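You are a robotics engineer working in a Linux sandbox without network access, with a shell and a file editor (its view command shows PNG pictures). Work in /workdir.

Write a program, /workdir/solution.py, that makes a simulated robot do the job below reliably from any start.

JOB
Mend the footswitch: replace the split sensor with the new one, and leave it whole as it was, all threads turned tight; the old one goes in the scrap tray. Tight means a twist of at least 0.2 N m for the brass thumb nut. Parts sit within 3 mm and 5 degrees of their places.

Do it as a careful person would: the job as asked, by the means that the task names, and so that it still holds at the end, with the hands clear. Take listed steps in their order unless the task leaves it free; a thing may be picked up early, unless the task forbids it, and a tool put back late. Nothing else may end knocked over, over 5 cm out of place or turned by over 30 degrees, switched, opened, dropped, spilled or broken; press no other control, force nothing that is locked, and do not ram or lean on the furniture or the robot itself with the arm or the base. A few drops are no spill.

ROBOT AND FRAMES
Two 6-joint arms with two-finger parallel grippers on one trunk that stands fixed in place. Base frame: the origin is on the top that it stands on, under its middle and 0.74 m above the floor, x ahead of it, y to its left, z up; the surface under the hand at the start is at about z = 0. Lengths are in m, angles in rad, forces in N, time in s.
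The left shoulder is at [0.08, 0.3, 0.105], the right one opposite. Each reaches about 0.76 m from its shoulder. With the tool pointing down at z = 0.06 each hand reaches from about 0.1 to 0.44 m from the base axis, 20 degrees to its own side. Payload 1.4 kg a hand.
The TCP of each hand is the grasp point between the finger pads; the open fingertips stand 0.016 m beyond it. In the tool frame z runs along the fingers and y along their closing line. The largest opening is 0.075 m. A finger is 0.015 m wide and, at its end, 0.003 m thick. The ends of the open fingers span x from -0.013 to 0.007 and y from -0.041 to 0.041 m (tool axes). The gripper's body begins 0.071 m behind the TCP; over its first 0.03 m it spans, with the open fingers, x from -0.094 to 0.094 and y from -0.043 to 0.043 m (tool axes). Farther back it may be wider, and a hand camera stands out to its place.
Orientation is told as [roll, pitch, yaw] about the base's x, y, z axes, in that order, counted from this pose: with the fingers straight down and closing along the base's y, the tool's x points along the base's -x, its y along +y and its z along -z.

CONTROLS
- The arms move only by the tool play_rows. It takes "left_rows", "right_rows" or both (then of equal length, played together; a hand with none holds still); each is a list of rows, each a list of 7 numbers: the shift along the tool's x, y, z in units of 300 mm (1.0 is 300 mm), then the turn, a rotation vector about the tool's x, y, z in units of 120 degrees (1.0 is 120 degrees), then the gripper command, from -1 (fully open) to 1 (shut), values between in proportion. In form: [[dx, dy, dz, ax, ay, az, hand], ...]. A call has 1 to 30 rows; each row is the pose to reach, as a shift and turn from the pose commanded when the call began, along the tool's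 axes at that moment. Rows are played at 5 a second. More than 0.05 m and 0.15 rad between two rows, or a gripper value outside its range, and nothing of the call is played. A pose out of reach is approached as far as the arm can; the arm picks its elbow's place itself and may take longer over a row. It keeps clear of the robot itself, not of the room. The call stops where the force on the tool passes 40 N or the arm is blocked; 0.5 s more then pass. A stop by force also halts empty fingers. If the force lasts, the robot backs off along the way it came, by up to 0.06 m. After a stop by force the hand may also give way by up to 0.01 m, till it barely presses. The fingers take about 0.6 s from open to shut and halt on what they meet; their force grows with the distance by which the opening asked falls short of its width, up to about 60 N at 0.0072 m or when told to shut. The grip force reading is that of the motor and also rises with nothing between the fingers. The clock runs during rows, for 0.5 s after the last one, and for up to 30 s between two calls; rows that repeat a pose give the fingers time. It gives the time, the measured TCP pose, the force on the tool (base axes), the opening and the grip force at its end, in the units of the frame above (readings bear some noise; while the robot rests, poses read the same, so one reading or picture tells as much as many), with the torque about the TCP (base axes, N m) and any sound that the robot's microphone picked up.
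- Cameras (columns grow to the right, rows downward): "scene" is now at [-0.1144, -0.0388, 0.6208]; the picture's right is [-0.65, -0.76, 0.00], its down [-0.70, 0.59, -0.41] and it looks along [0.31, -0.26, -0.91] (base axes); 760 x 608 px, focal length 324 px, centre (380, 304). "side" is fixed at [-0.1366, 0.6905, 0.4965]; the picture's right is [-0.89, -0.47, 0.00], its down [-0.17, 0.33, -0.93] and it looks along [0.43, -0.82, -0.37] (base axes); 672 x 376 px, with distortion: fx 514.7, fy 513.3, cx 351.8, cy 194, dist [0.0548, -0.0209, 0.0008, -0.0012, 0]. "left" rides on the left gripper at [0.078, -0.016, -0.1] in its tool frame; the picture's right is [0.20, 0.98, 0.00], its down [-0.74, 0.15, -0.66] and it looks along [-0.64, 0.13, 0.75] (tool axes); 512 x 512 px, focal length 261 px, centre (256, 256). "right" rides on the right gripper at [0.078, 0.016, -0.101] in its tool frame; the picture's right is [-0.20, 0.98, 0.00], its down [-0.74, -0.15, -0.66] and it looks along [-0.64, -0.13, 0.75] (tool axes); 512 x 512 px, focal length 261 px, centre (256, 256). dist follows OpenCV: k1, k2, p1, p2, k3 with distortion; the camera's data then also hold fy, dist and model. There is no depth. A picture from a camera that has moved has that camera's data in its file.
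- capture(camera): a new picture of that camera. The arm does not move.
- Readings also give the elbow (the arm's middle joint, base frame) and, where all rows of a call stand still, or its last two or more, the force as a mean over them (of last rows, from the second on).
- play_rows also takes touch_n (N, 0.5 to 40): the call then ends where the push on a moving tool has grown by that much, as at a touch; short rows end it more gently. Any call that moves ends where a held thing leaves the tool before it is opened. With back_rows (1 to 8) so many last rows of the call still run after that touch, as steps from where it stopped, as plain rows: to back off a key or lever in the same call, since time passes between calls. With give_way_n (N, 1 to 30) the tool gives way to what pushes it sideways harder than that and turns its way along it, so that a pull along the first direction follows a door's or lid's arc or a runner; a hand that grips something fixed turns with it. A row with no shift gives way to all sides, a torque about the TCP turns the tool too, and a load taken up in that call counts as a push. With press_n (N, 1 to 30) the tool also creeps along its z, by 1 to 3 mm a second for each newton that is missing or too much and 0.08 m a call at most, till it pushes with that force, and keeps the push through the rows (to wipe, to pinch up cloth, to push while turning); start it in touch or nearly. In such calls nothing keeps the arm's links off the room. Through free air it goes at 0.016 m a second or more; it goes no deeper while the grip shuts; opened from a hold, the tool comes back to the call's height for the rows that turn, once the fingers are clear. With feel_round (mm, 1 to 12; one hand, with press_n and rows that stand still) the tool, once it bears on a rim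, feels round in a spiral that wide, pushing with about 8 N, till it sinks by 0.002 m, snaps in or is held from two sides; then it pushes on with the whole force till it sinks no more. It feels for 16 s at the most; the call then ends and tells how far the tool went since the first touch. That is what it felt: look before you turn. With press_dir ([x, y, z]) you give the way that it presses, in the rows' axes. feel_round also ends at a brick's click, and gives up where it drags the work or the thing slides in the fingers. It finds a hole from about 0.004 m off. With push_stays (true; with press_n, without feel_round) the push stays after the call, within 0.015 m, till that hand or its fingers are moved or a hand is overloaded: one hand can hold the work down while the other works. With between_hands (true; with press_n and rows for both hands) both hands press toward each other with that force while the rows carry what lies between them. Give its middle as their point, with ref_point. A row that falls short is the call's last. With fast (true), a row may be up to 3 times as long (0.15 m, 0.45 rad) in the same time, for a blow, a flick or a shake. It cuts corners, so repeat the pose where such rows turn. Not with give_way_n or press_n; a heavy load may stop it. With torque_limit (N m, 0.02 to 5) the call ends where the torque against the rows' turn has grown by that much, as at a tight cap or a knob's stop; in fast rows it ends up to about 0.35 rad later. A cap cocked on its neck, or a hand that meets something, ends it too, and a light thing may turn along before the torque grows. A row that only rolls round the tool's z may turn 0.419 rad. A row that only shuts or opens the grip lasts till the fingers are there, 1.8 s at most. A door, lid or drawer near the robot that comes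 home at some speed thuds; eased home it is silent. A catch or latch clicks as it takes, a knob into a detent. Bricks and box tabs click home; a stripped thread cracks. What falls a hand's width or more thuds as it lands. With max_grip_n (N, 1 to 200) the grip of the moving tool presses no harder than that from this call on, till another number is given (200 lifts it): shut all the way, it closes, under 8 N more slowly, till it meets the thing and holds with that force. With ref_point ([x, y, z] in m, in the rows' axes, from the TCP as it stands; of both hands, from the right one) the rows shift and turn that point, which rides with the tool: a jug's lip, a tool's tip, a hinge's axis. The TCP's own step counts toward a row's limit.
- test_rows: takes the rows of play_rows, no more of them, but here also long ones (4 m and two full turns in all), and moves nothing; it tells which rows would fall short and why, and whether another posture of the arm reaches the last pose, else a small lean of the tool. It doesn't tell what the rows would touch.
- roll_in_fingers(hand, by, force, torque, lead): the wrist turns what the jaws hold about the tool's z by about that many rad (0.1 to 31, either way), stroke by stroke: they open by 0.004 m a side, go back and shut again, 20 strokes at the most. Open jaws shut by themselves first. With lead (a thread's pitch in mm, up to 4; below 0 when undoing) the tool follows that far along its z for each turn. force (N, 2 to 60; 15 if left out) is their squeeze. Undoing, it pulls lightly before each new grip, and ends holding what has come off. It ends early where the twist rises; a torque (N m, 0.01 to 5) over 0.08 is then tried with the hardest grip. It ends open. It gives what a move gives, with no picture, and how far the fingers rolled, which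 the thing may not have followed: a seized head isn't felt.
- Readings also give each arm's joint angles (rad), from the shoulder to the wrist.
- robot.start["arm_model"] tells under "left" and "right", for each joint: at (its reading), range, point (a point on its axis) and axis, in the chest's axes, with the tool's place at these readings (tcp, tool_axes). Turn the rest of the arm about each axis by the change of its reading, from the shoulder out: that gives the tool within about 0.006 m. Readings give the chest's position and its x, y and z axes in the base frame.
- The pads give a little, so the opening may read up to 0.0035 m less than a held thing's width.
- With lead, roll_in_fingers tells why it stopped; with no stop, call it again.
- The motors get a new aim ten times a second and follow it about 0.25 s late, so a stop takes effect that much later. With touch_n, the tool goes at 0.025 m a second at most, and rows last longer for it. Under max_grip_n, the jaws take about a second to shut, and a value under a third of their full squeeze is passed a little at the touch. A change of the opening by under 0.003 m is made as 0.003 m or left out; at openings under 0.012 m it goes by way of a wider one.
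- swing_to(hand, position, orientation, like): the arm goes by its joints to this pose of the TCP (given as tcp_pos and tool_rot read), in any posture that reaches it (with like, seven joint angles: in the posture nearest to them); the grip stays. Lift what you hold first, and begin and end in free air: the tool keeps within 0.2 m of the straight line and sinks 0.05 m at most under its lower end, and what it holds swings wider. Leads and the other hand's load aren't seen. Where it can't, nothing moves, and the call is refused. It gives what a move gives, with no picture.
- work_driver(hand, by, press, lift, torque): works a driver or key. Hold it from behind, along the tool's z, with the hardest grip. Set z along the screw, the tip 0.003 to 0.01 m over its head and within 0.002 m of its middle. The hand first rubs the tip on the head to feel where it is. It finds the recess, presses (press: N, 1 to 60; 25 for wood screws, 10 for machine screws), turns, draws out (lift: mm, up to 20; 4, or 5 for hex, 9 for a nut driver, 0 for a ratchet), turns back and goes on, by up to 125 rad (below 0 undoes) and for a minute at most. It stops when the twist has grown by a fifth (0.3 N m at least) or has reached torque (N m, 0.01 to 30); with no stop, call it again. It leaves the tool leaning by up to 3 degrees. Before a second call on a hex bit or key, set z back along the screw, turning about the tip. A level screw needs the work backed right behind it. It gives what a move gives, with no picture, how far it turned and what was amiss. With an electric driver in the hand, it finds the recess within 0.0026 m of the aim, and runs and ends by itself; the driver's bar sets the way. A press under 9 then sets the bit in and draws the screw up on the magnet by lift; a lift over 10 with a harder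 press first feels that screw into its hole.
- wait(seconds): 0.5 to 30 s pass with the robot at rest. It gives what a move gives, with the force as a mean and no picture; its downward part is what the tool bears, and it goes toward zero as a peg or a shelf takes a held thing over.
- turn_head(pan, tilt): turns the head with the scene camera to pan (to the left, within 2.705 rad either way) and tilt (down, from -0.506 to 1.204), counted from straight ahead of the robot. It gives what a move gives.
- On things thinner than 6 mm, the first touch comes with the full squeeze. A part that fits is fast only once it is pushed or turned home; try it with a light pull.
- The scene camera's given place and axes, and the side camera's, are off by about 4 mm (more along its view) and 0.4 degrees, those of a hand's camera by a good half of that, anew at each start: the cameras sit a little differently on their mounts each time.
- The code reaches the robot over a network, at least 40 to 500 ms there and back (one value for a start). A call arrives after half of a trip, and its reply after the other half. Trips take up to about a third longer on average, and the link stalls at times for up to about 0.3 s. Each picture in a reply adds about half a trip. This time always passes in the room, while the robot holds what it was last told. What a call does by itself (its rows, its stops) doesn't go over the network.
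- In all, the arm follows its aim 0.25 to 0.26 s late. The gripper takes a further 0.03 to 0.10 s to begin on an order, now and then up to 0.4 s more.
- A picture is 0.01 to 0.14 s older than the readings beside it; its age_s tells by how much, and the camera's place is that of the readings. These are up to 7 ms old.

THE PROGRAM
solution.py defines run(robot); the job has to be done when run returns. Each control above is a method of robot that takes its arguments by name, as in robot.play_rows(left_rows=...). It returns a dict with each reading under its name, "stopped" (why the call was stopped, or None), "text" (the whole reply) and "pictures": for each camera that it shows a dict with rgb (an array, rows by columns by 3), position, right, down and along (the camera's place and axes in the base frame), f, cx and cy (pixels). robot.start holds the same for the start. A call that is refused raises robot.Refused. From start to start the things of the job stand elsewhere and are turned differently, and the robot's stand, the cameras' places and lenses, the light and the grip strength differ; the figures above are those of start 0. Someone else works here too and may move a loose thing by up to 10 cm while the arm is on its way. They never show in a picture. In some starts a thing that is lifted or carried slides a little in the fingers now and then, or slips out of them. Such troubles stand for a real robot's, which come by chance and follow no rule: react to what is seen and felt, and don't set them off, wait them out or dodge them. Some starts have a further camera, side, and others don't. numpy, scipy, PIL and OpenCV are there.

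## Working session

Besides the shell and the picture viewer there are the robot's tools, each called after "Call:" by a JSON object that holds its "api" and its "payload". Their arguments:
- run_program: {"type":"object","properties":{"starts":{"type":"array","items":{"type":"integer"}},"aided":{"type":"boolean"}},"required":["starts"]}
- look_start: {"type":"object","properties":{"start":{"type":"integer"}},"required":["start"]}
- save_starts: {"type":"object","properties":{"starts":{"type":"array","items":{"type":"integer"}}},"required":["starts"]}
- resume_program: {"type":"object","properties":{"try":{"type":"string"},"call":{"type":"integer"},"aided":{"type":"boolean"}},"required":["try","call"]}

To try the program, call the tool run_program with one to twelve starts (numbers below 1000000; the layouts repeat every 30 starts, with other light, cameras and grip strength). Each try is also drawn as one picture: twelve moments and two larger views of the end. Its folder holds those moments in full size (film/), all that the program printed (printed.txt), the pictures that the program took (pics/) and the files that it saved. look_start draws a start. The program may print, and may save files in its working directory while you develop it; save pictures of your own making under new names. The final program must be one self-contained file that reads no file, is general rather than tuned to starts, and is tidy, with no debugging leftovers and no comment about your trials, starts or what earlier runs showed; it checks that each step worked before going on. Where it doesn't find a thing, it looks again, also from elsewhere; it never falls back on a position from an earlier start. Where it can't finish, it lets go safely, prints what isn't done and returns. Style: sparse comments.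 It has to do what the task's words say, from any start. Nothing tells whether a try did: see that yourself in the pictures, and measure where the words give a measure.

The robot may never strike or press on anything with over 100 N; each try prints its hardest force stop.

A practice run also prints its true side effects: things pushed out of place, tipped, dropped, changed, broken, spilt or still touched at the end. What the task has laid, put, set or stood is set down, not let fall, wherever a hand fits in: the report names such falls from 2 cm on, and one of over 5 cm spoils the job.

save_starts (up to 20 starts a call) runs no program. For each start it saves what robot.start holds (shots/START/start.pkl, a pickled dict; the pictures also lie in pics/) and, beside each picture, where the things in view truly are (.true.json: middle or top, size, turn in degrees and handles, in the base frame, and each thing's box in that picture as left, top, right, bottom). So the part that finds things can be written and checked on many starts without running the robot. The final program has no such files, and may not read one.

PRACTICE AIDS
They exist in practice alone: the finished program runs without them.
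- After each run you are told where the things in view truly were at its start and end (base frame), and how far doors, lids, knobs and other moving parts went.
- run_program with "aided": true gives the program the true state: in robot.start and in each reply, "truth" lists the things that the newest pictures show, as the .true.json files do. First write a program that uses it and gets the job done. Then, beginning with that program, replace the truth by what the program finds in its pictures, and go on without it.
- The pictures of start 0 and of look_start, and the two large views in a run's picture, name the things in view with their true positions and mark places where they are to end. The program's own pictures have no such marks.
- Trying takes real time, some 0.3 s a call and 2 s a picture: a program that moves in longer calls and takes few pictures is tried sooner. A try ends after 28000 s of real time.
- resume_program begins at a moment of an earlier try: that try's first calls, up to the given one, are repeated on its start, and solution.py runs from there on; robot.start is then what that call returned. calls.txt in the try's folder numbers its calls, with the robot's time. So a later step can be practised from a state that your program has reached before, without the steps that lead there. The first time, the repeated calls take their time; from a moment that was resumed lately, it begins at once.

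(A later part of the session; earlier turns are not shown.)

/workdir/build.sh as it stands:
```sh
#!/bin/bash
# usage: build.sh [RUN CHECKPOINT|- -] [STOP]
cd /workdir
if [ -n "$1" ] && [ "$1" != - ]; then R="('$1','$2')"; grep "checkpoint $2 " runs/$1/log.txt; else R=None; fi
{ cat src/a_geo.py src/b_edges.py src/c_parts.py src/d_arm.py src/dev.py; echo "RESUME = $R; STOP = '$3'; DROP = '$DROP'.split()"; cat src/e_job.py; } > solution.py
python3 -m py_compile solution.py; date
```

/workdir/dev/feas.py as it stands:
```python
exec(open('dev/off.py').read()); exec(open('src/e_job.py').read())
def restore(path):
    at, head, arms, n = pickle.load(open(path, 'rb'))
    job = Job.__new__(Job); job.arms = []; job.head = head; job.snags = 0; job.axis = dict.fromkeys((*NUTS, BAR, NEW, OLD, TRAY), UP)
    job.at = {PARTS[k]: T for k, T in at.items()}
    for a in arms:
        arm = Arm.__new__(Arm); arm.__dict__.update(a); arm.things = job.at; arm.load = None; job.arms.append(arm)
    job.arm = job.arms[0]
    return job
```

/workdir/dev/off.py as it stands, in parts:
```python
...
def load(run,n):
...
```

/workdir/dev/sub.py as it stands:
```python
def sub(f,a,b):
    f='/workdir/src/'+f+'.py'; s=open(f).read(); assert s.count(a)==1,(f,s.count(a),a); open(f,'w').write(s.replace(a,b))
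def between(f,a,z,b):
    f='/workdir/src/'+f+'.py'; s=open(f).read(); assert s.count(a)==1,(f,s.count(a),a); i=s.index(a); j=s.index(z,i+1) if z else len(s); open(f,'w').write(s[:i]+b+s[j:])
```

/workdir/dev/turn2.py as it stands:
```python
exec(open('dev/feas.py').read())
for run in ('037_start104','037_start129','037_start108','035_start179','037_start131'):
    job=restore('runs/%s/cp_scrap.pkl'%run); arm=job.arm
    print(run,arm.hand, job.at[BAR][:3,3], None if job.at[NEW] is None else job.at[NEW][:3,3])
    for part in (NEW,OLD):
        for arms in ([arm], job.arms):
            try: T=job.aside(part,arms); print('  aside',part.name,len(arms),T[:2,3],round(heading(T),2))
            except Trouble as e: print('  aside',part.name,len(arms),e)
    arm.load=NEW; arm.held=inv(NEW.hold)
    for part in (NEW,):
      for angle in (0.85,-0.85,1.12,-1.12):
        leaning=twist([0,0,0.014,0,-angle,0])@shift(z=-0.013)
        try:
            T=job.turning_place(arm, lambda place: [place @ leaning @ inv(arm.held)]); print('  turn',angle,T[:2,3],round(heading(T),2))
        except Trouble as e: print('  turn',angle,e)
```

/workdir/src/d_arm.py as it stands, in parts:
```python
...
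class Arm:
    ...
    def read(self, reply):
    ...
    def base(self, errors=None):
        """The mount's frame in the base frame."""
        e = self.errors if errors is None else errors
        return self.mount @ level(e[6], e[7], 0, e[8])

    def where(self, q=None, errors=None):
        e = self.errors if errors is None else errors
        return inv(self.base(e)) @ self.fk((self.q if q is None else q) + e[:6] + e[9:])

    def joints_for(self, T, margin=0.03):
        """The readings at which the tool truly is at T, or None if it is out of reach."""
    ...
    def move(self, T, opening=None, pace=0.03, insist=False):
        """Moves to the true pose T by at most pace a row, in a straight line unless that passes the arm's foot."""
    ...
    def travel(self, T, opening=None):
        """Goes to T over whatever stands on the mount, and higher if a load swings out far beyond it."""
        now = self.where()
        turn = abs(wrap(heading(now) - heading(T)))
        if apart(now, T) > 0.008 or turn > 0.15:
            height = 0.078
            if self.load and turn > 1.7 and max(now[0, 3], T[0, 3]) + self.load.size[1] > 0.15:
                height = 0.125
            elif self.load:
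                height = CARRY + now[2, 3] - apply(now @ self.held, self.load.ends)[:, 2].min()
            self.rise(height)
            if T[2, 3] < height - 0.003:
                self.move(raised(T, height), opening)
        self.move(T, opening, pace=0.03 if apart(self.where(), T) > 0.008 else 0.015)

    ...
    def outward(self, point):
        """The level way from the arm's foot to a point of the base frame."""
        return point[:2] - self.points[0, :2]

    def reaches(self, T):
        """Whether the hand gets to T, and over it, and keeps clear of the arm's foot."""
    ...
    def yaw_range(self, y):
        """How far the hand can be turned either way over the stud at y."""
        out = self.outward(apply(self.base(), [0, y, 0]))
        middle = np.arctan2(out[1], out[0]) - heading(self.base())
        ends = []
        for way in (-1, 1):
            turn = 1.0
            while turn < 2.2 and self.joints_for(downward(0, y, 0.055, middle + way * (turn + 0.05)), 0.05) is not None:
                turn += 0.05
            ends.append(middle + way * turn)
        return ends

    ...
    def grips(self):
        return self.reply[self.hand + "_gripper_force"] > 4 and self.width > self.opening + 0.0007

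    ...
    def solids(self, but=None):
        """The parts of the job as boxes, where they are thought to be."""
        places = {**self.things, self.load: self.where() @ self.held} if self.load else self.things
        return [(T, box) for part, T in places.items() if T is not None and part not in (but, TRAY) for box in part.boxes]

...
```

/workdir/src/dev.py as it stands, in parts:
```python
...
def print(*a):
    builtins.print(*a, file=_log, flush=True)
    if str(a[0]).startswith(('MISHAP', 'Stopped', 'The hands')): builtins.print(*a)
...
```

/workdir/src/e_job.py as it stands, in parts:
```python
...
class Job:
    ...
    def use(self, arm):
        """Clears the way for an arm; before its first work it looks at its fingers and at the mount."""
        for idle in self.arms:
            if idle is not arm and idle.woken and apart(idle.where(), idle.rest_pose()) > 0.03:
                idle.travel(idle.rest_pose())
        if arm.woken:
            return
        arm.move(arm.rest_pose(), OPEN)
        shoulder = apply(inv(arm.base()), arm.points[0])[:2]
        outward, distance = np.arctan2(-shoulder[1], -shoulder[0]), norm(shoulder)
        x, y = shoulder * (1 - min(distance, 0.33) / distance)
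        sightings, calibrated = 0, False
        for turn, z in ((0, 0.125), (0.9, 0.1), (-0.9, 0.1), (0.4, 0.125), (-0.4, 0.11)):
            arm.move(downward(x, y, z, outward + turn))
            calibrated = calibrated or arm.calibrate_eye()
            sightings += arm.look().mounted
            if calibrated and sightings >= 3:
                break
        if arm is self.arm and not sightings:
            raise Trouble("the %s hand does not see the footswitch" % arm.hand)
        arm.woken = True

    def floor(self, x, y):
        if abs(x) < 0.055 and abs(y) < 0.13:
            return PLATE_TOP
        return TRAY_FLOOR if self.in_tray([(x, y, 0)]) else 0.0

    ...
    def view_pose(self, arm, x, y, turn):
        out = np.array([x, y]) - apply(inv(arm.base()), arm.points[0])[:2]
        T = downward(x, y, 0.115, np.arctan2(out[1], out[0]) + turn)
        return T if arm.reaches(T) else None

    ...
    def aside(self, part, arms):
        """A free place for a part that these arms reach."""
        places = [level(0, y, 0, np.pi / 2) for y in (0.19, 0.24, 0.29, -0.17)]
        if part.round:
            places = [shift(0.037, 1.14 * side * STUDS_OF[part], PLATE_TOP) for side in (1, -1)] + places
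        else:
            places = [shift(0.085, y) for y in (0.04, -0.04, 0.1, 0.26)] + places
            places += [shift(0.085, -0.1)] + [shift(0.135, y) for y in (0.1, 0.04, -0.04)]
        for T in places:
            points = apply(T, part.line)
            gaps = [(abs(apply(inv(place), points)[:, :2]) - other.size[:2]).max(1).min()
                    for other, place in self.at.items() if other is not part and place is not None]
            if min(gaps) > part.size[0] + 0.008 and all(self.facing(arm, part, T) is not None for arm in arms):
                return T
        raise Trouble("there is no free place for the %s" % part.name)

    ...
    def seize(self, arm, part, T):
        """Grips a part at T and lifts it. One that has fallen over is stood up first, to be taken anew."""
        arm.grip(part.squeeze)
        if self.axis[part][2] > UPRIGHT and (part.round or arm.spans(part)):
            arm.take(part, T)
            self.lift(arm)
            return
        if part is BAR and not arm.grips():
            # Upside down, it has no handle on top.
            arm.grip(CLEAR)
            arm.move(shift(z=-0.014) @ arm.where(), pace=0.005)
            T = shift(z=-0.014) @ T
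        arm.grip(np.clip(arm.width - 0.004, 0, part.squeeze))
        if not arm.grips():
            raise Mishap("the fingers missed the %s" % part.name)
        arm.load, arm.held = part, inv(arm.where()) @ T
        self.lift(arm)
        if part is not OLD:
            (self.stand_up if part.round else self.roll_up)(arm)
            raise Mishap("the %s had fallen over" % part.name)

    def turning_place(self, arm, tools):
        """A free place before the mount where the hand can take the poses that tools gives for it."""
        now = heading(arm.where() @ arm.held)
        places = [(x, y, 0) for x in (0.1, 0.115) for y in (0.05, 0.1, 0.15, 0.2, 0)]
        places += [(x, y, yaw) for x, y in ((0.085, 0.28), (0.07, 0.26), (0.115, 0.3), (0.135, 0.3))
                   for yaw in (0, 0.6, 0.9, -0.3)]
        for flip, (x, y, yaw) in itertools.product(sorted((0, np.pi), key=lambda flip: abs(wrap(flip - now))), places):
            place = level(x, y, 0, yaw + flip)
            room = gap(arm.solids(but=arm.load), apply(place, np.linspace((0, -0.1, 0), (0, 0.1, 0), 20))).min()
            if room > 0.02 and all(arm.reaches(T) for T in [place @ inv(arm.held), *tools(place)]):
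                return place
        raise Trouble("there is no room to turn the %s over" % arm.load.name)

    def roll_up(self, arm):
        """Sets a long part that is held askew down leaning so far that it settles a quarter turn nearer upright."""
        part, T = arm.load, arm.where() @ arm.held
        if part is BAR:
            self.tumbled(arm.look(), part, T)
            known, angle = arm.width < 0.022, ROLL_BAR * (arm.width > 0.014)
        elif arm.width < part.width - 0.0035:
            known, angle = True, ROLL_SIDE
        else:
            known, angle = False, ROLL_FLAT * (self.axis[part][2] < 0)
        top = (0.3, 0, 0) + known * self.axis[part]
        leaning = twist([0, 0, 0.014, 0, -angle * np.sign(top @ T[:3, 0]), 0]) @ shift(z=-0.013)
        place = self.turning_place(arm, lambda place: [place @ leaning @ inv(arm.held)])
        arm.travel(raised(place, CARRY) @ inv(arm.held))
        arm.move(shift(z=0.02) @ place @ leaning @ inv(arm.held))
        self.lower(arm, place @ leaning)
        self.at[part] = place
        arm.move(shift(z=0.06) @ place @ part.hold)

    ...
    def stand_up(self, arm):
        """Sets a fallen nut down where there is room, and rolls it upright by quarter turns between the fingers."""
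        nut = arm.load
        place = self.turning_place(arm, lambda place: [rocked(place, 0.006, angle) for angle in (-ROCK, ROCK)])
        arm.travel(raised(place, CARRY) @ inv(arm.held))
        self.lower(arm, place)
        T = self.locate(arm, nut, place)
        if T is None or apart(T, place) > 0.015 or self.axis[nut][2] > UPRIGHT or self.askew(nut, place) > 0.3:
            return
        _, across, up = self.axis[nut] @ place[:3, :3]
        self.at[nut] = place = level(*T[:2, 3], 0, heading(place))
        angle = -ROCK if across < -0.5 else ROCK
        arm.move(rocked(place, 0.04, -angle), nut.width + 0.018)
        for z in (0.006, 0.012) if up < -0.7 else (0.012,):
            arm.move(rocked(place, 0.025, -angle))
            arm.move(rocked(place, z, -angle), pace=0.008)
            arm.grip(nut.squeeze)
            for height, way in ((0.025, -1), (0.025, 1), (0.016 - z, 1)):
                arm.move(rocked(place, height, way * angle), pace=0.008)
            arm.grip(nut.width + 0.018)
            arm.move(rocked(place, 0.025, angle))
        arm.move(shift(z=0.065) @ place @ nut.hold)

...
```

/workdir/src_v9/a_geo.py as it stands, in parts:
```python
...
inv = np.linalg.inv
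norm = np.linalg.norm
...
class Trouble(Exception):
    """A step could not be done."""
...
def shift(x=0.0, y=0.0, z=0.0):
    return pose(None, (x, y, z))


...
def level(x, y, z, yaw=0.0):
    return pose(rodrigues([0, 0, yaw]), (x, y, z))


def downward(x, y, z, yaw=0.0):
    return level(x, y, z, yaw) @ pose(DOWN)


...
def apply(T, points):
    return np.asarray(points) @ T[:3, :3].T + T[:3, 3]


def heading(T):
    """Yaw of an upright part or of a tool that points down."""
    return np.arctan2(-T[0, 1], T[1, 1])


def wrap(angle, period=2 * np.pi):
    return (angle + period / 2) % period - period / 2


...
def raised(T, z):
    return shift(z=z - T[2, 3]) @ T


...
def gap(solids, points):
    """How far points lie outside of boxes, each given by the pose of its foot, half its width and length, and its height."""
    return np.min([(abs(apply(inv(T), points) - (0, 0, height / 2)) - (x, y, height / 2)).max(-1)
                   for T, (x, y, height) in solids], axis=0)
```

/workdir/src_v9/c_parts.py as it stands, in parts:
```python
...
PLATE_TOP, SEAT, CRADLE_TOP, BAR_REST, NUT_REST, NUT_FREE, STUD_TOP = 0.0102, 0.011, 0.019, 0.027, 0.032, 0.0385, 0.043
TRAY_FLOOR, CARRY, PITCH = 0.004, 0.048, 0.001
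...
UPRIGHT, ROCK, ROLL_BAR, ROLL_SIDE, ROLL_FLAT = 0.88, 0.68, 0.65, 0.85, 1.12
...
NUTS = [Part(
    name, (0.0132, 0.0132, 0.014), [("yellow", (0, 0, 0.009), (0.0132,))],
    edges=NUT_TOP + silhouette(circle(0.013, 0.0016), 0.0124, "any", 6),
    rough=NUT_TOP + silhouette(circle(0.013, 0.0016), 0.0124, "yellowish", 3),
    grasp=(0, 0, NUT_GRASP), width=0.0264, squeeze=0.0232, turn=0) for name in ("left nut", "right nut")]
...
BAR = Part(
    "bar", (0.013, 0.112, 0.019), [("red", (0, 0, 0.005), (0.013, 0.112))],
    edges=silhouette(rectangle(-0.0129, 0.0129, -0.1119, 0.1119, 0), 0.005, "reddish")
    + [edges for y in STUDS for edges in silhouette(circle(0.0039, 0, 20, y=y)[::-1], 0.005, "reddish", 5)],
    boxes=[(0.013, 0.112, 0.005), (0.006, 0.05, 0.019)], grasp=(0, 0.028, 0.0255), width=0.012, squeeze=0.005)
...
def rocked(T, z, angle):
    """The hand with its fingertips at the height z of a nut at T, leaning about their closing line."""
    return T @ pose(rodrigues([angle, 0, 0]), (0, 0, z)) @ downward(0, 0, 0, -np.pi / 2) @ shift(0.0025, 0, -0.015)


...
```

View /tmp/m.png

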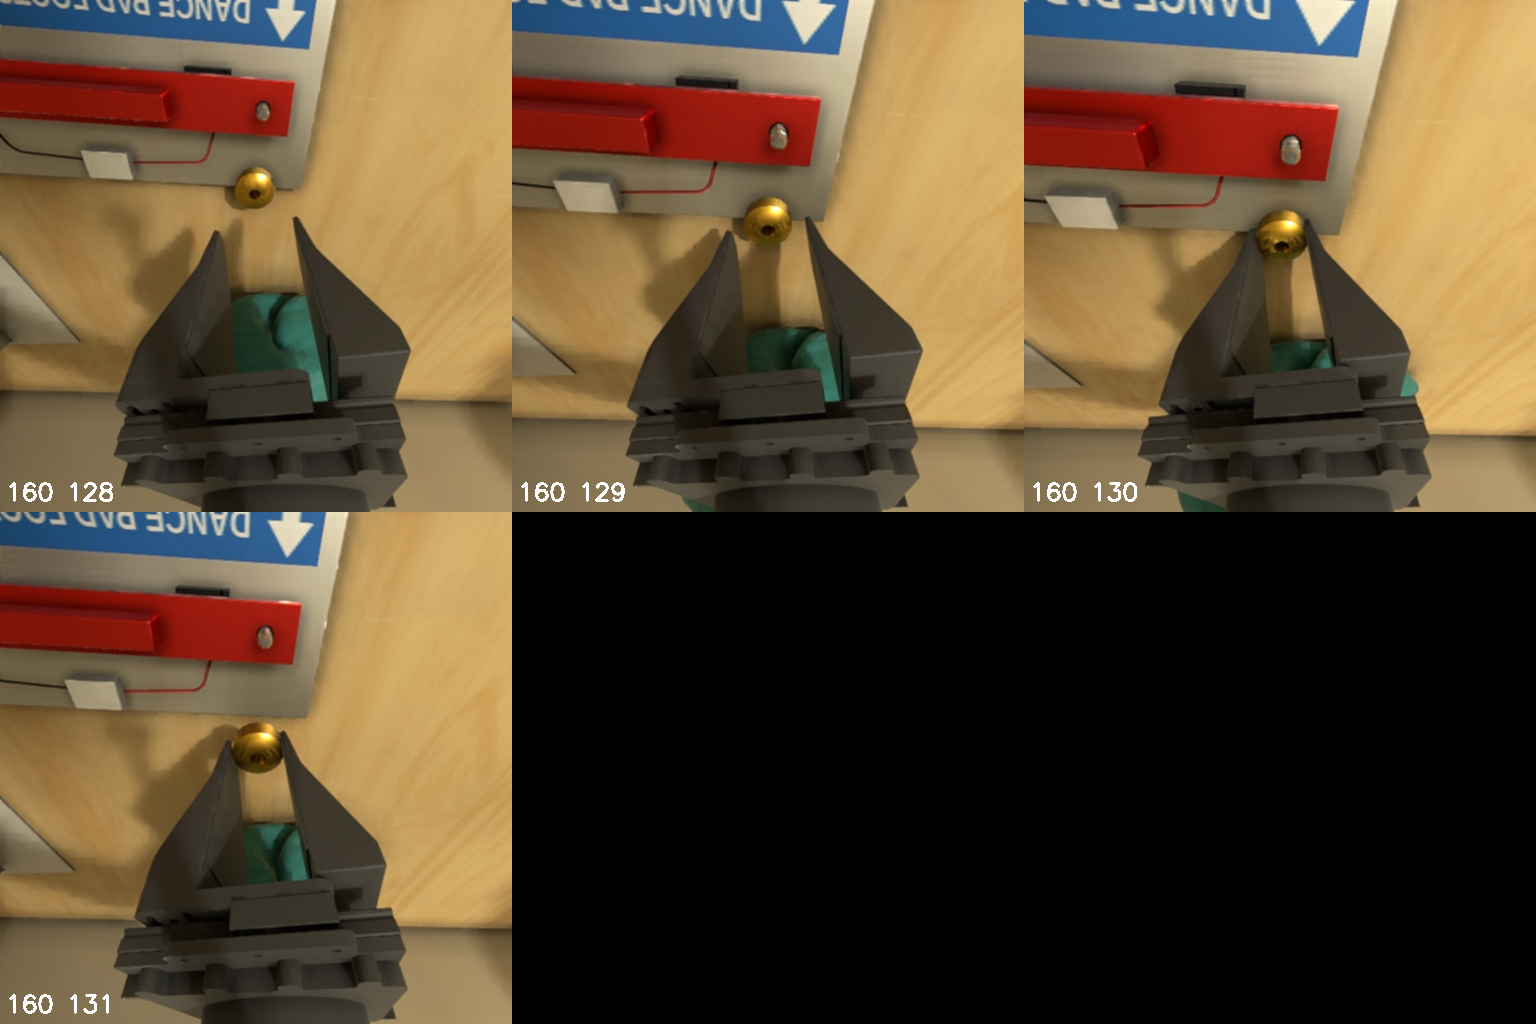

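```bash
cd /workdir; r=039_start160; grep -A32 "pic 129 " runs/$r/log.txt | tail -8| cut -c1-160; grep -A32 "pic 128 " runs/$r/log.txt | grep -E "refine" | sed -n '1,4p;26,30p'; cat dev/locbench.py | head -50
```

```text
  refine [59.4 90.9 4.9|-2.1 45.1 105.0] 28 74
  refine [64.0 95.0 6.1|-0.7 43.2 165.0] 13 73
  refine [64.6 98.9 5.4|6.3 42.7 -135.2] 22 73
  refine [57.1 95.3 5.8|2.2 -2.1 -75.0] 32 74
  refine [52.8 96.0 10.2|0.0 0.0 105.0] 27 74
  816s play r 2  [49.7 97.3 29.9|0.2 0.2 15.0] aim-q [-6. 12. -1. -4. -1. -0.] w39.1 F [0.4, -0.3, 0.3] M 0.04 G 0.0  
  817s play r 1  [49.9 96.7 29.6|0.2 0.3 14.9] aim-q [-3. 11. -1. -4. -1.  0.] w26.2 F [-2.5, -0.6, 0.5] M 0.02 G 20.3  
  sight [50.7 96.3 30.8|0.2 0.1 14.8] was [49.9 96.7 29.6|0.2 0.3 14.9] (138, 179)
  refine [53.0 96.0 8.6|4.3 -0.8 105.0] 42 74
  refine [52.1 95.9 9.6|6.5 -1.1 104.9] 43 74
  refine [53.7 91.1 14.3|-2.4 43.5 105.1] 30 75
  refine [56.1 94.9 15.0|-4.1 37.3 165.4] 34 72
  refine [53.0 95.9 9.3|2.4 -0.4 105.0] 31 74
exec(open('dev/off.py').read())
import glob,os
src=open('src/e_job.py').read(); exec(src[:src.index('def run(')])
QUIET=True
def variants():
    def bands(span): return [Edges([(0.009 * s, 0.0665 * s, 0.016), (-0.009 * s, 0.0665 * s, 0.016)], "blue", 6, step=0.001, closed=False, span=span) for s in (1,-1)]
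    def sides(k): return [e for s in (1,-1) for e in silhouette([(0.01 * s, -0.064 * s, 0), (0.01 * s, 0.064 * s, 0)], 0.016, "bluish", closed=False)[:k]]
    return {'old':sides(2)+bands(1),'both2':sides(2)+bands(2),'far2':sides(1)+bands(2)}
class A:
    def look(s): s.p.mounted=True; return s.p
res={}
from multiprocessing import Pool
def work(run):
    out=[]
    log=open(f'runs/{run}/log.txt').read().split('\n')
    for i,l in enumerate(log):
        if l.startswith('  spot new sensor') and log[i-1].startswith('  pic'):
            n=int(log[i-1].split()[1]); p=load(run,n)
            tr={t['name']:t for t in p.k['truth']}
            if 'sensor' not in tr or not p.k['mounted']: continue
            m=tr.get('sensor mount') or mm
            mm=m
            t=tr['sensor']; c=np.array(t['centre'])-np.array(m['centre'])*[1,1,0]-[0,0,0.008]
            row=[]
            for name,edges in variants().items():
                NEW.edges=NEW.rough=edges
                job=Job.__new__(Job); job.at={PARTS[k]:T for k,T in p.k['at'].items()}
                a=A(); a.p=p
                T=job.locate(a,NEW,job.at[NEW])
                d=None if T is None else (inv(T)@np.r_[c,1])[:3]*1000
                row.append((name,d,None if T is None else np.degrees(lean(T))))
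            out.append((run,n,int(p.tool[2,3]*1000),t['tilt'],row))
    return out
runs=[os.path.basename(r) for r in sorted(glob.glob('runs/021_*')+glob.glob('runs/024_*'))]
def safe(r):
    try: return work(r)
    except Exception as e: print(r,repr(e)); return []
with Pool(4) as P: R=sum(P.map(safe,runs),[])
for run,n,z,tilt,row in R:
    if any(d is None or abs(d).max()>2.5 or abs(l-tilt)>1.5 for _,d,l in row): print(run,n,z,tilt,*['%s %s %s'%(a,None if d is None else d.round(1),l and round(l,1)) for a,d,l in row])
for k in range(3):
    D=np.array([r[4][k][1] for r in R if r[4][k][1] is not None]); print(R[0][4][k][0],len(D),len(R),D.mean(0),D.std(0),abs(D).max(0))
```

```bash
cd /workdir; cat > /tmp/e.py <<'EOF'
exec(open('/workdir/dev/sub.py').read())
sub('d_arm', '''            if self.load and turn > 1.7 and max(now[0, 3], T[0, 3]) + self.load.size[1] > 0.15:
                height = 0.125
            elif self.load:
                height = CARRY + now[2, 3] - apply(now @ self.held, self.load.ends)[:, 2].min()
''', '''            if self.load:
                height = CARRY + now[2, 3] - apply(now @ self.held, self.load.ends)[:, 2].min()
                swings = turn > 1.7 and max(now[0, 3], T[0, 3]) + self.load.size[1] > 0.15
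                if swings and all(self.joints_for(raised(end, 0.125)) is not None for end in (now, T)):
                    height = 0.125
''')
sub('e_job', '''        places = [(x, y, 0) for x in (0.1, 0.115) for y in (0.05, 0.1, 0.15, 0.2, 0)]
        places += [(x, y, yaw) for x, y in ((0.085, 0.28), (0.07, 0.26), (0.115, 0.3), (0.135, 0.3))
                   for yaw in (0, 0.6, 0.9, -0.3)]
        for flip, (x, y, yaw) in itertools.product(sorted((0, np.pi), key=lambda flip: abs(wrap(flip - now))), places):
            place = level(x, y, 0, yaw + flip)
''', '''        flips = sorted((0, np.pi), key=lambda flip: abs(wrap(flip - now)))
        near = [level(x, y, 0, flip) for flip in flips for x in (0.1, 0.115) for y in (0.05, 0.1, 0.15, 0.2)]
        far = [level(x, y, 0, flip + yaw) for flip in flips for x, y in ((0.085, 0.28), (0.07, 0.26), (0.125, 0.3))
               for yaw in (0, 0.6, 0.9, -0.3)]
        for place in near + far:
''')
sub('e_job', "places += [shift(0.085, -0.1)] + [shift(0.135, y) for y in (0.1, 0.04, -0.04)]",
 "places += [shift(*xy) for xy in ((0.085, -0.1), (-0.09, -0.03), (-0.09, 0.15), (0.135, 0.1), (0.135, -0.04))]")
sub('e_job', '''        if part is BAR and not arm.grips():
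            # Upside down, it has no handle on top.
''', '''        if not (part.round or arm.grips()):
            # It may lie lower than it looks, or be the bar with its handle down.
''')
sub('e_job', "if abs(x) < 0.055 and abs(y) < 0.13:", "if abs(x) < 0.059 and abs(y) < 0.134:")
EOF
python3 /tmp/e.py; cat >> dev/turn2.py <<'EOF'
    for part in NUTS[:1]:
        job.at[BAR]=shift(z=BAR_REST)
        for yaw in (0,np.pi):
            arm.load=part; arm.held=inv(arm.where())@level(0,0,0,yaw); keep=arm.held
            class W:
                pass
            real=arm.where; arm.held=inv(part.hold); arm.where=lambda *a,**k: level(0,0,0.05,yaw)@part.hold
            try:
                T=job.turning_place(arm, lambda place: [rocked(place, 0.006, angle) for angle in (-ROCK, ROCK)]); print('  nut turn',yaw,T[:2,3],round(heading(T),2))
            except Trouble as e: print('  nut turn',yaw,e)
            del arm.where
EOF
python3 dev/turn2.py 2>&1; DROP="sensor" ./build.sh - -
```

```text
037_start104 right [0.08 0.04 0.  ] [-0.01  0.23  0.  ]
  aside new sensor 1 [0.09 0.26] -0.0
  aside new sensor 2 [0.09 0.26] -0.0
  aside split sensor 1 [0.09 0.26] -0.0
  aside split sensor 2 [0.09 0.26] -0.0
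  turn 0.85 [0.09 0.28] 0.6
  turn -0.85 [0.09 0.28] 3.14
  turn 1.12 [0.09 0.28] 0.6
  turn -1.12 [0.09 0.28] 3.14
  nut turn 0 there is no room to turn the left nut over
  nut turn 3.141592653589793 there is no room to turn the left nut over
037_start129 right [0.08 0.04 0.  ] [0.   0.23 0.  ]
  aside new sensor 1 [0.09 0.26] -0.0
  aside new sensor 2 [0.   0.24] 1.57
  aside split sensor 1 [0.09 0.26] -0.0
  aside split sensor 2 there is no free place for the split sensor
  turn 0.85 [0.09 0.28] 0.6
  turn -0.85 [0.09 0.28] 3.14
  turn 1.12 [0.09 0.28] 0.6
  turn -1.12 [0.09 0.28] 3.14
  nut turn 0 [0.1  0.05] -0.0
  nut turn 3.141592653589793 [0.1  0.05] 3.14
037_start108 left [0.08 0.04 0.  ] None
  aside new sensor 1 [0.09 0.26] -0.0
  aside new sensor 2 [-0.09 -0.03] -0.0
  aside split sensor 1 [0.09 0.26] -0.0
  aside split sensor 2 [-0.09 -0.03] -0.0
  turn 0.85 [0.09 0.28] 0.6
  turn -0.85 [0.09 0.28] 3.14
  turn 1.12 [0.09 0.28] 0.9
  turn -1.12 [0.09 0.28] 2.84
  nut turn 0 [0.1  0.15] -0.0
  nut turn 3.141592653589793 [0.1  0.15] -0.0
035_start179 left [0.09 0.04 0.  ] None
  aside new sensor 1 [0.09 0.26] -0.0
  aside new sensor 2 [-0.09 -0.03] -0.0
  aside split sensor 1 [0.09 0.26] -0.0
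  aside split sensor 2 [-0.09 -0.03] -0.0
  turn 0.85 [0.09 0.28] 0.6
  turn -0.85 [0.09 0.28] 3.14
  turn 1.12 [0.09 0.28] 0.9
  turn -1.12 [0.09 0.28] 2.84
  nut turn 0 [0.1  0.15] -0.0
  nut turn 3.141592653589793 [0.1  0.15] -0.0
037_start131 left [0.08 0.04 0.  ] [0.02 0.26 0.  ]
  aside new sensor 1 [0.09 0.26] -0.0
  aside new sensor 2 [-0.09 -0.03] -0.0
  aside split sensor 1 [0.   0.19] 1.57
  aside split sensor 2 [-0.09 -0.03] -0.0
  turn 0.85 [0.09 0.28] 0.6
  turn -0.85 [0.09 0.28] 3.14
  turn 1.12 [0.09 0.28] 0.6
  turn -1.12 [0.09 0.28] 2.84
  nut turn 0 [0.12 0.2 ] -0.0
  nut turn 3.141592653589793 [0.12 0.2 ] -0.0
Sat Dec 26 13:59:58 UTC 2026
```

```bash
cd /workdir; python3 - <<'EOF'
import json,glob,numpy as np
rows={}
for d in sorted(glob.glob('shots/*'),key=lambda s:int(s.split('/')[1])):
    n=int(d.split('/')[1]); 
    for f in glob.glob(d+'/pics/*.true.json'):
        j=json.load(open(f)); things=j if isinstance(j,list) else j.get('things',j)
        for t in things:
            if 'leaflet' in t['name'] or 'mount' in t['name']: rows.setdefault(n%30,{})[t['name']]=t
for k in sorted(rows):
    r=rows[k]
    if 'footswitch leaflet' in r:
        l=r['footswitch leaflet']; m=r.get('sensor mount')
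        print(k, l['centre'], l['yaw'], l.get('size'), m and m['centre'])
EOF
ls runs/039_start160/film
```

```text
8 [0.45, -0.487, 0.133] -91.0 [0.42, 0.193, 0.265] [0.257, -0.29, 0.022]
11 [0.423, -0.142, 0.133] -88.0 [0.42, 0.193, 0.265] [0.207, 0.06, 0.022]
15 [0.494, -0.217, 0.133] -95.0 [0.42, 0.193, 0.265] [0.207, 0.06, 0.022]
18 [0.433, -0.245, 0.133] -75.0 [0.42, 0.193, 0.265] [0.207, 0.06, 0.022]
23 [0.496, -0.238, 0.133] -91.0 [0.42, 0.193, 0.265] [0.207, 0.06, 0.022]
26 [0.491, -0.167, 0.133] -78.0 [0.42, 0.193, 0.265] [0.207, 0.06, 0.022]
29 [0.439, -0.166, 0.133] -99.0 [0.42, 0.193, 0.265] [0.207, 0.06, 0.022]
00_0s.png
01_42s.png
02_85s.png
03_131s.png
04_195s.png
05_274s.png
06_423s.png
07_588s.png
08_769s.png
09_902s.png
10_1054s.png
11_1207s.png
```

View /workdir/runs/039_start160/film.png

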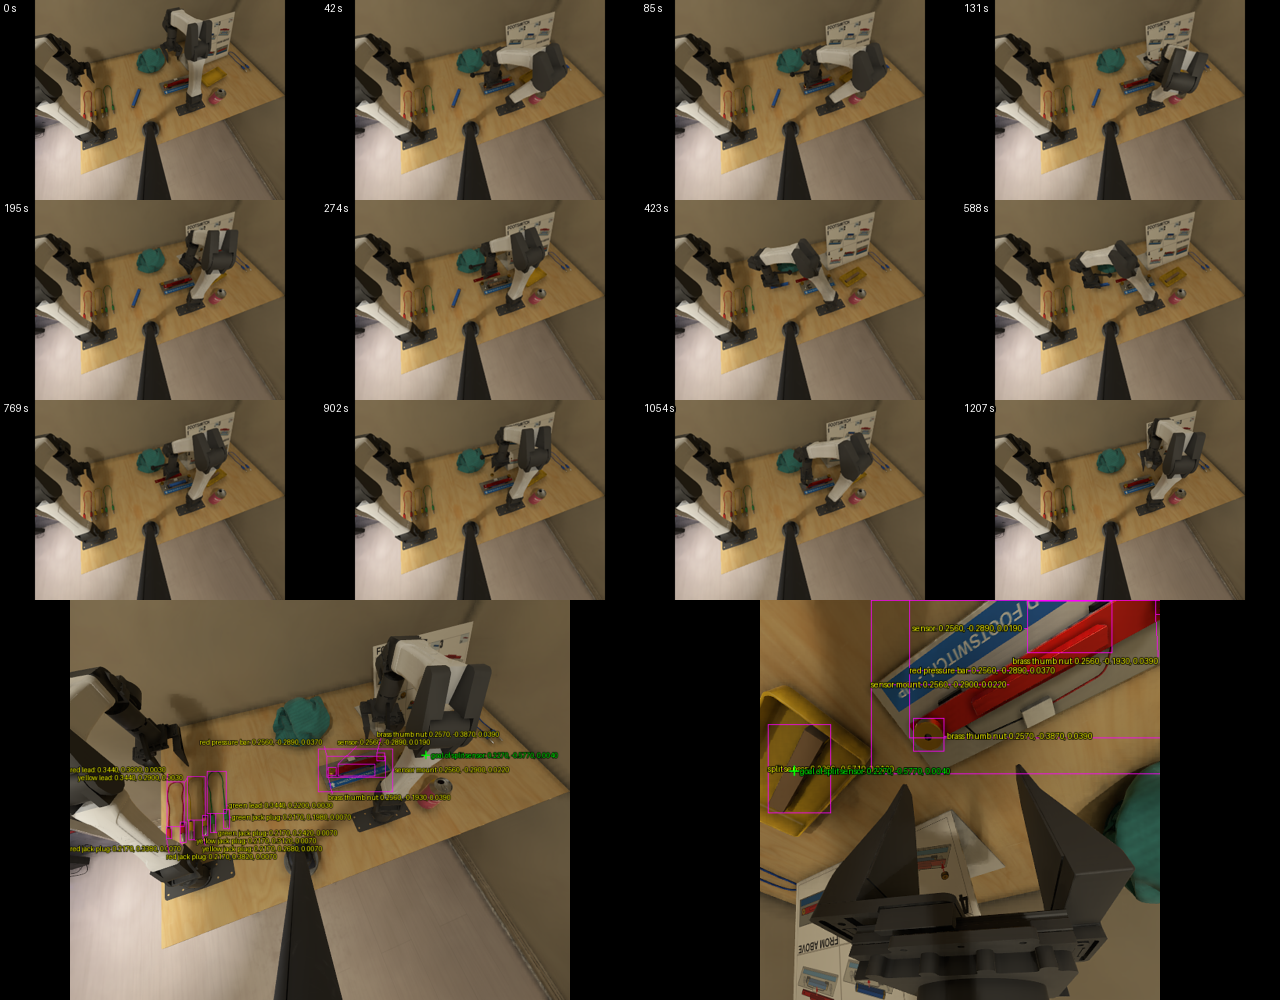

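```bash
cd /workdir; cat > dev/turn3.py <<'EOF'
exec(open('dev/feas.py').read())
import glob
runs=['037_start104','037_start160','039_start178','035_start163','035_start165','037_start129','035_start174','037_start108','035_start179','037_start131']
jobs=[restore('runs/%s/cp_baroff.pkl'%r) for r in runs]
print([ (j.arm.hand[0], round(j.arm.base()[1,3],2)) for j in jobs])
for x,y in ((0.1,0.05),(0.1,0.1),(0.1,0.15),(0.085,0.15),(0.085,0.2),(0.06,0.2),(0.06,0.24),(0.03,0.22),(0.085,0.26),(0.07,0.28)):
    row=[]
    for yaw in (-0.6,-0.3,0,0.3,0.6,0.9):
        c=''
        for j in jobs:
            ok=[all(j.arm.reaches(T) for T in [level(x,y,0,yaw+f)@NUTS[0].hold]+[rocked(level(x,y,0,yaw+f),0.006,a) for a in (-ROCK,ROCK)]) for f in (0,np.pi)]
            c+='.12B'[ok[0]+2*ok[1]]
        row.append(c)
    print((x,y),row)
EOF
python3 dev/turn3.py; grep -n "def reaches" -A9 src/d_arm.py | head -3; python3 -c "
exec(open('dev/feas.py').read()); j=restore('runs/037_start104/cp_baroff.pkl'); print(j.arm.limits.T)"
```

```text
[('r', np.float64(-0.29)), ('r', np.float64(-0.29)), ('r', np.float64(-0.29)), ('r', np.float64(-0.29)), ('l', np.float64(0.06)), ('r', np.float64(-0.34)), ('r', np.float64(-0.34)), ('l', np.float64(0.06)), ('l', np.float64(0.06)), ('l', np.float64(0.06))]
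(0.1, 0.05) ['....B..B1B', '..........', '.2.2.B2...', '1111......', '..........', '..........']
(0.1, 0.1) ['....2..2B2', '....1..11.', '.....22...', 'BBBB.BB...', '.1........', '..........']
(0.1, 0.15) ['....2..22.', '....B..B1B', '....1..11.', '.2...B2...', '.B.B......', '..........']
(0.085, 0.15) ['....2..22.', '....1..111', '....1..11.', '.2...22...', '1B1B.11...', '..........']
(0.085, 0.2) ['.......22.', '....2..222', '....1..111', '......211.', 'BBBB.BB...', '..........']
(0.06, 0.2) ['....2..22.', '....2..222', '....1..111', '....1.211.', 'BBBB.BB...', '.1........']
(0.06, 0.24) ['.......22.', '....2..22.', '.........1', '....1..11.', '.2...B211.', '.B........']
(0.03, 0.22) ['....2..22.', '....2..222', '........11', '....1..11.', '.2.2.2211.', '1B11.11...']
(0.085, 0.26) ['..........', '....2..22.', '....2..222', '....1..111', '.....B211.', '..........']
(0.07, 0.28) ['..........', '.......22.', '....2..222', '....1..111', '....12211.', '.B........']
179:    def reaches(self, T):
180-        """Whether the hand gets to T, and over it, and keeps clear of the arm's foot."""
181-        tool = self.base() @ T
[[-2.58 -1.54  0.03 -1.54  0.03 -2.06]
 [ 3.02  2.06  3.05  1.54  3.11  2.06]]
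```

```bash
cd /workdir; cat > /tmp/e.py <<'EOF'
exec(open('/workdir/dev/sub.py').read())
between('e_job', "    def turning_place(", "    def roll_up(", '''    def turning_place(self, arm, places, tools):
        """The first free one of these places where the hand can take the poses that tools gives for it."""
        for place in places:
            room = gap(arm.solids(but=arm.load), apply(place, np.linspace((0, -0.1, 0), (0, 0.1, 0), 20))).min()
            if room > 0.02 and all(arm.reaches(T) for T in [place @ inv(arm.held), *tools(place)]):
                return place
        raise Trouble("there is no room to turn the %s over" % arm.load.name)

''')
sub('e_job', '''        place = self.turning_place(arm, lambda place: [place @ leaning @ inv(arm.held)])
''', '''        flips = sorted((0, np.pi), key=lambda flip: abs(wrap(flip - heading(T))))
        places = [level(x, y, 0, flip) for flip in flips for x in (0.1, 0.115) for y in (0.1, 0.15, 0.05, 0.2)]
        places += [level(x, y, 0, flip + yaw) for flip in flips for x, y in ((0.085, 0.28), (0.07, 0.26), (0.125, 0.3))
                   for yaw in (0, 0.6, 0.9, -0.3)]
        place = self.turning_place(arm, places, lambda place: [place @ leaning @ inv(arm.held)])
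''')
sub('e_job', '''        place = self.turning_place(arm, lambda place: [rocked(place, 0.006, angle) for angle in (-ROCK, ROCK)])
''', '''        places = [level(x, y, 0, arm.bearing(x, y) + flip) for flip in (0, np.pi)
                  for x, y in ((0.045, 0.2), (0.07, 0.19), (0.085, 0.16), (0.1, 0.12), (0.1, 0.06))]
        place = self.turning_place(arm, places, lambda place: [rocked(place, 0.006, angle) for angle in (-ROCK, ROCK)])
''')
sub('e_job', '''        out = np.array([x, y]) - apply(inv(arm.base()), arm.points[0])[:2]
        T = downward(x, y, 0.115, np.arctan2(out[1], out[0]) + turn)
''', '''        T = downward(x, y, 0.115, arm.bearing(x, y) + turn)
''')
sub('d_arm', '''        out = self.outward(apply(self.base(), [0, y, 0]))
        middle = np.arctan2(out[1], out[0]) - heading(self.base())
        ends = []
''', '''        middle, ends = self.bearing(0, y), []
''')
sub('d_arm', '''    def reaches(self, T):
''', '''    def bearing(self, x, y):
        """The direction from the arm's foot to a place."""
        out = self.outward(apply(self.base(), [x, y, 0]))
        return np.arctan2(out[1], out[0]) - heading(self.base())

    def reaches(self, T):
''')
sub('e_job', '''        outward, distance = np.arctan2(-shoulder[1], -shoulder[0]), norm(shoulder)
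        x, y = shoulder * (1 - min(distance, 0.33) / distance)
''', '''        x, y = shoulder * max(0, 1 - 0.33 / norm(shoulder))
''')
sub('e_job', "arm.move(downward(x, y, z, outward + turn))", "arm.move(downward(x, y, z, arm.bearing(x, y) + turn))")
EOF
python3 /tmp/e.py; cat > dev/turn3.py <<'EOF'
exec(open('dev/feas.py').read())
runs=['037_start104','037_start160','039_start178','035_start163','035_start165','037_start129','035_start174','037_start108','035_start179','037_start131']
jobs=[restore('runs/%s/cp_baroff.pkl'%r) for r in runs]
print([ (j.arm.hand[0], round(float(j.arm.base()[1,3]),2)) for j in jobs])
for x,y in ((0.045, 0.2), (0.07, 0.19), (0.085, 0.16), (0.1, 0.12), (0.1, 0.06)):
    row=[]
    for d in (-0.1,0,0.1):
        c=''
        for j in jobs:
            yaw=j.arm.bearing(x,y)+d
            ok=[all(j.arm.reaches(T) for T in [level(x,y,0,yaw+f)@NUTS[0].hold]+[rocked(level(x,y,0,yaw+f),0.006,a) for a in (-ROCK,ROCK)]) for f in (0,np.pi)]
            c+='.12B'[ok[0]+2*ok[1]]
        row.append(c)
    print((x,y),row)
EOF
python3 dev/turn3.py
```

```text
[('r', -0.29), ('r', -0.29), ('r', -0.29), ('r', -0.29), ('l', 0.06), ('r', -0.34), ('r', -0.34), ('l', 0.06), ('l', 0.06), ('l', 0.06)]
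(0.045, 0.2) ['22B22222.2', 'BBBB.B2..1', '11BB11B.11']
(0.07, 0.19) ['2B2B222222', 'BBBB2B2211', '1B1B1BB111']
(0.085, 0.16) ['222B222222', 'BBBBBB221B', '1B1B1BB111']
(0.1, 0.12) ['222B2222BB', 'BBBBBBBB1B', '1B1B1BB111']
(0.1, 0.06) ['22B22222B2', 'BBBBBB2BBB', 'B1111BBB11']
```

```bash
cd /workdir; sed -i 's/(0.085, 0.16), (0.1, 0.12), (0.1, 0.06))\]/(0.085, 0.16), (0.1, 0.12))]/' src/e_job.py; grep -n "0.085, 0.16" src/e_job.py; DROP="nut" ./build.sh - -
```

```text
526:                  for x, y in ((0.045, 0.2), (0.07, 0.19), (0.085, 0.16), (0.1, 0.12))]
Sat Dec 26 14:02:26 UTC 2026
```

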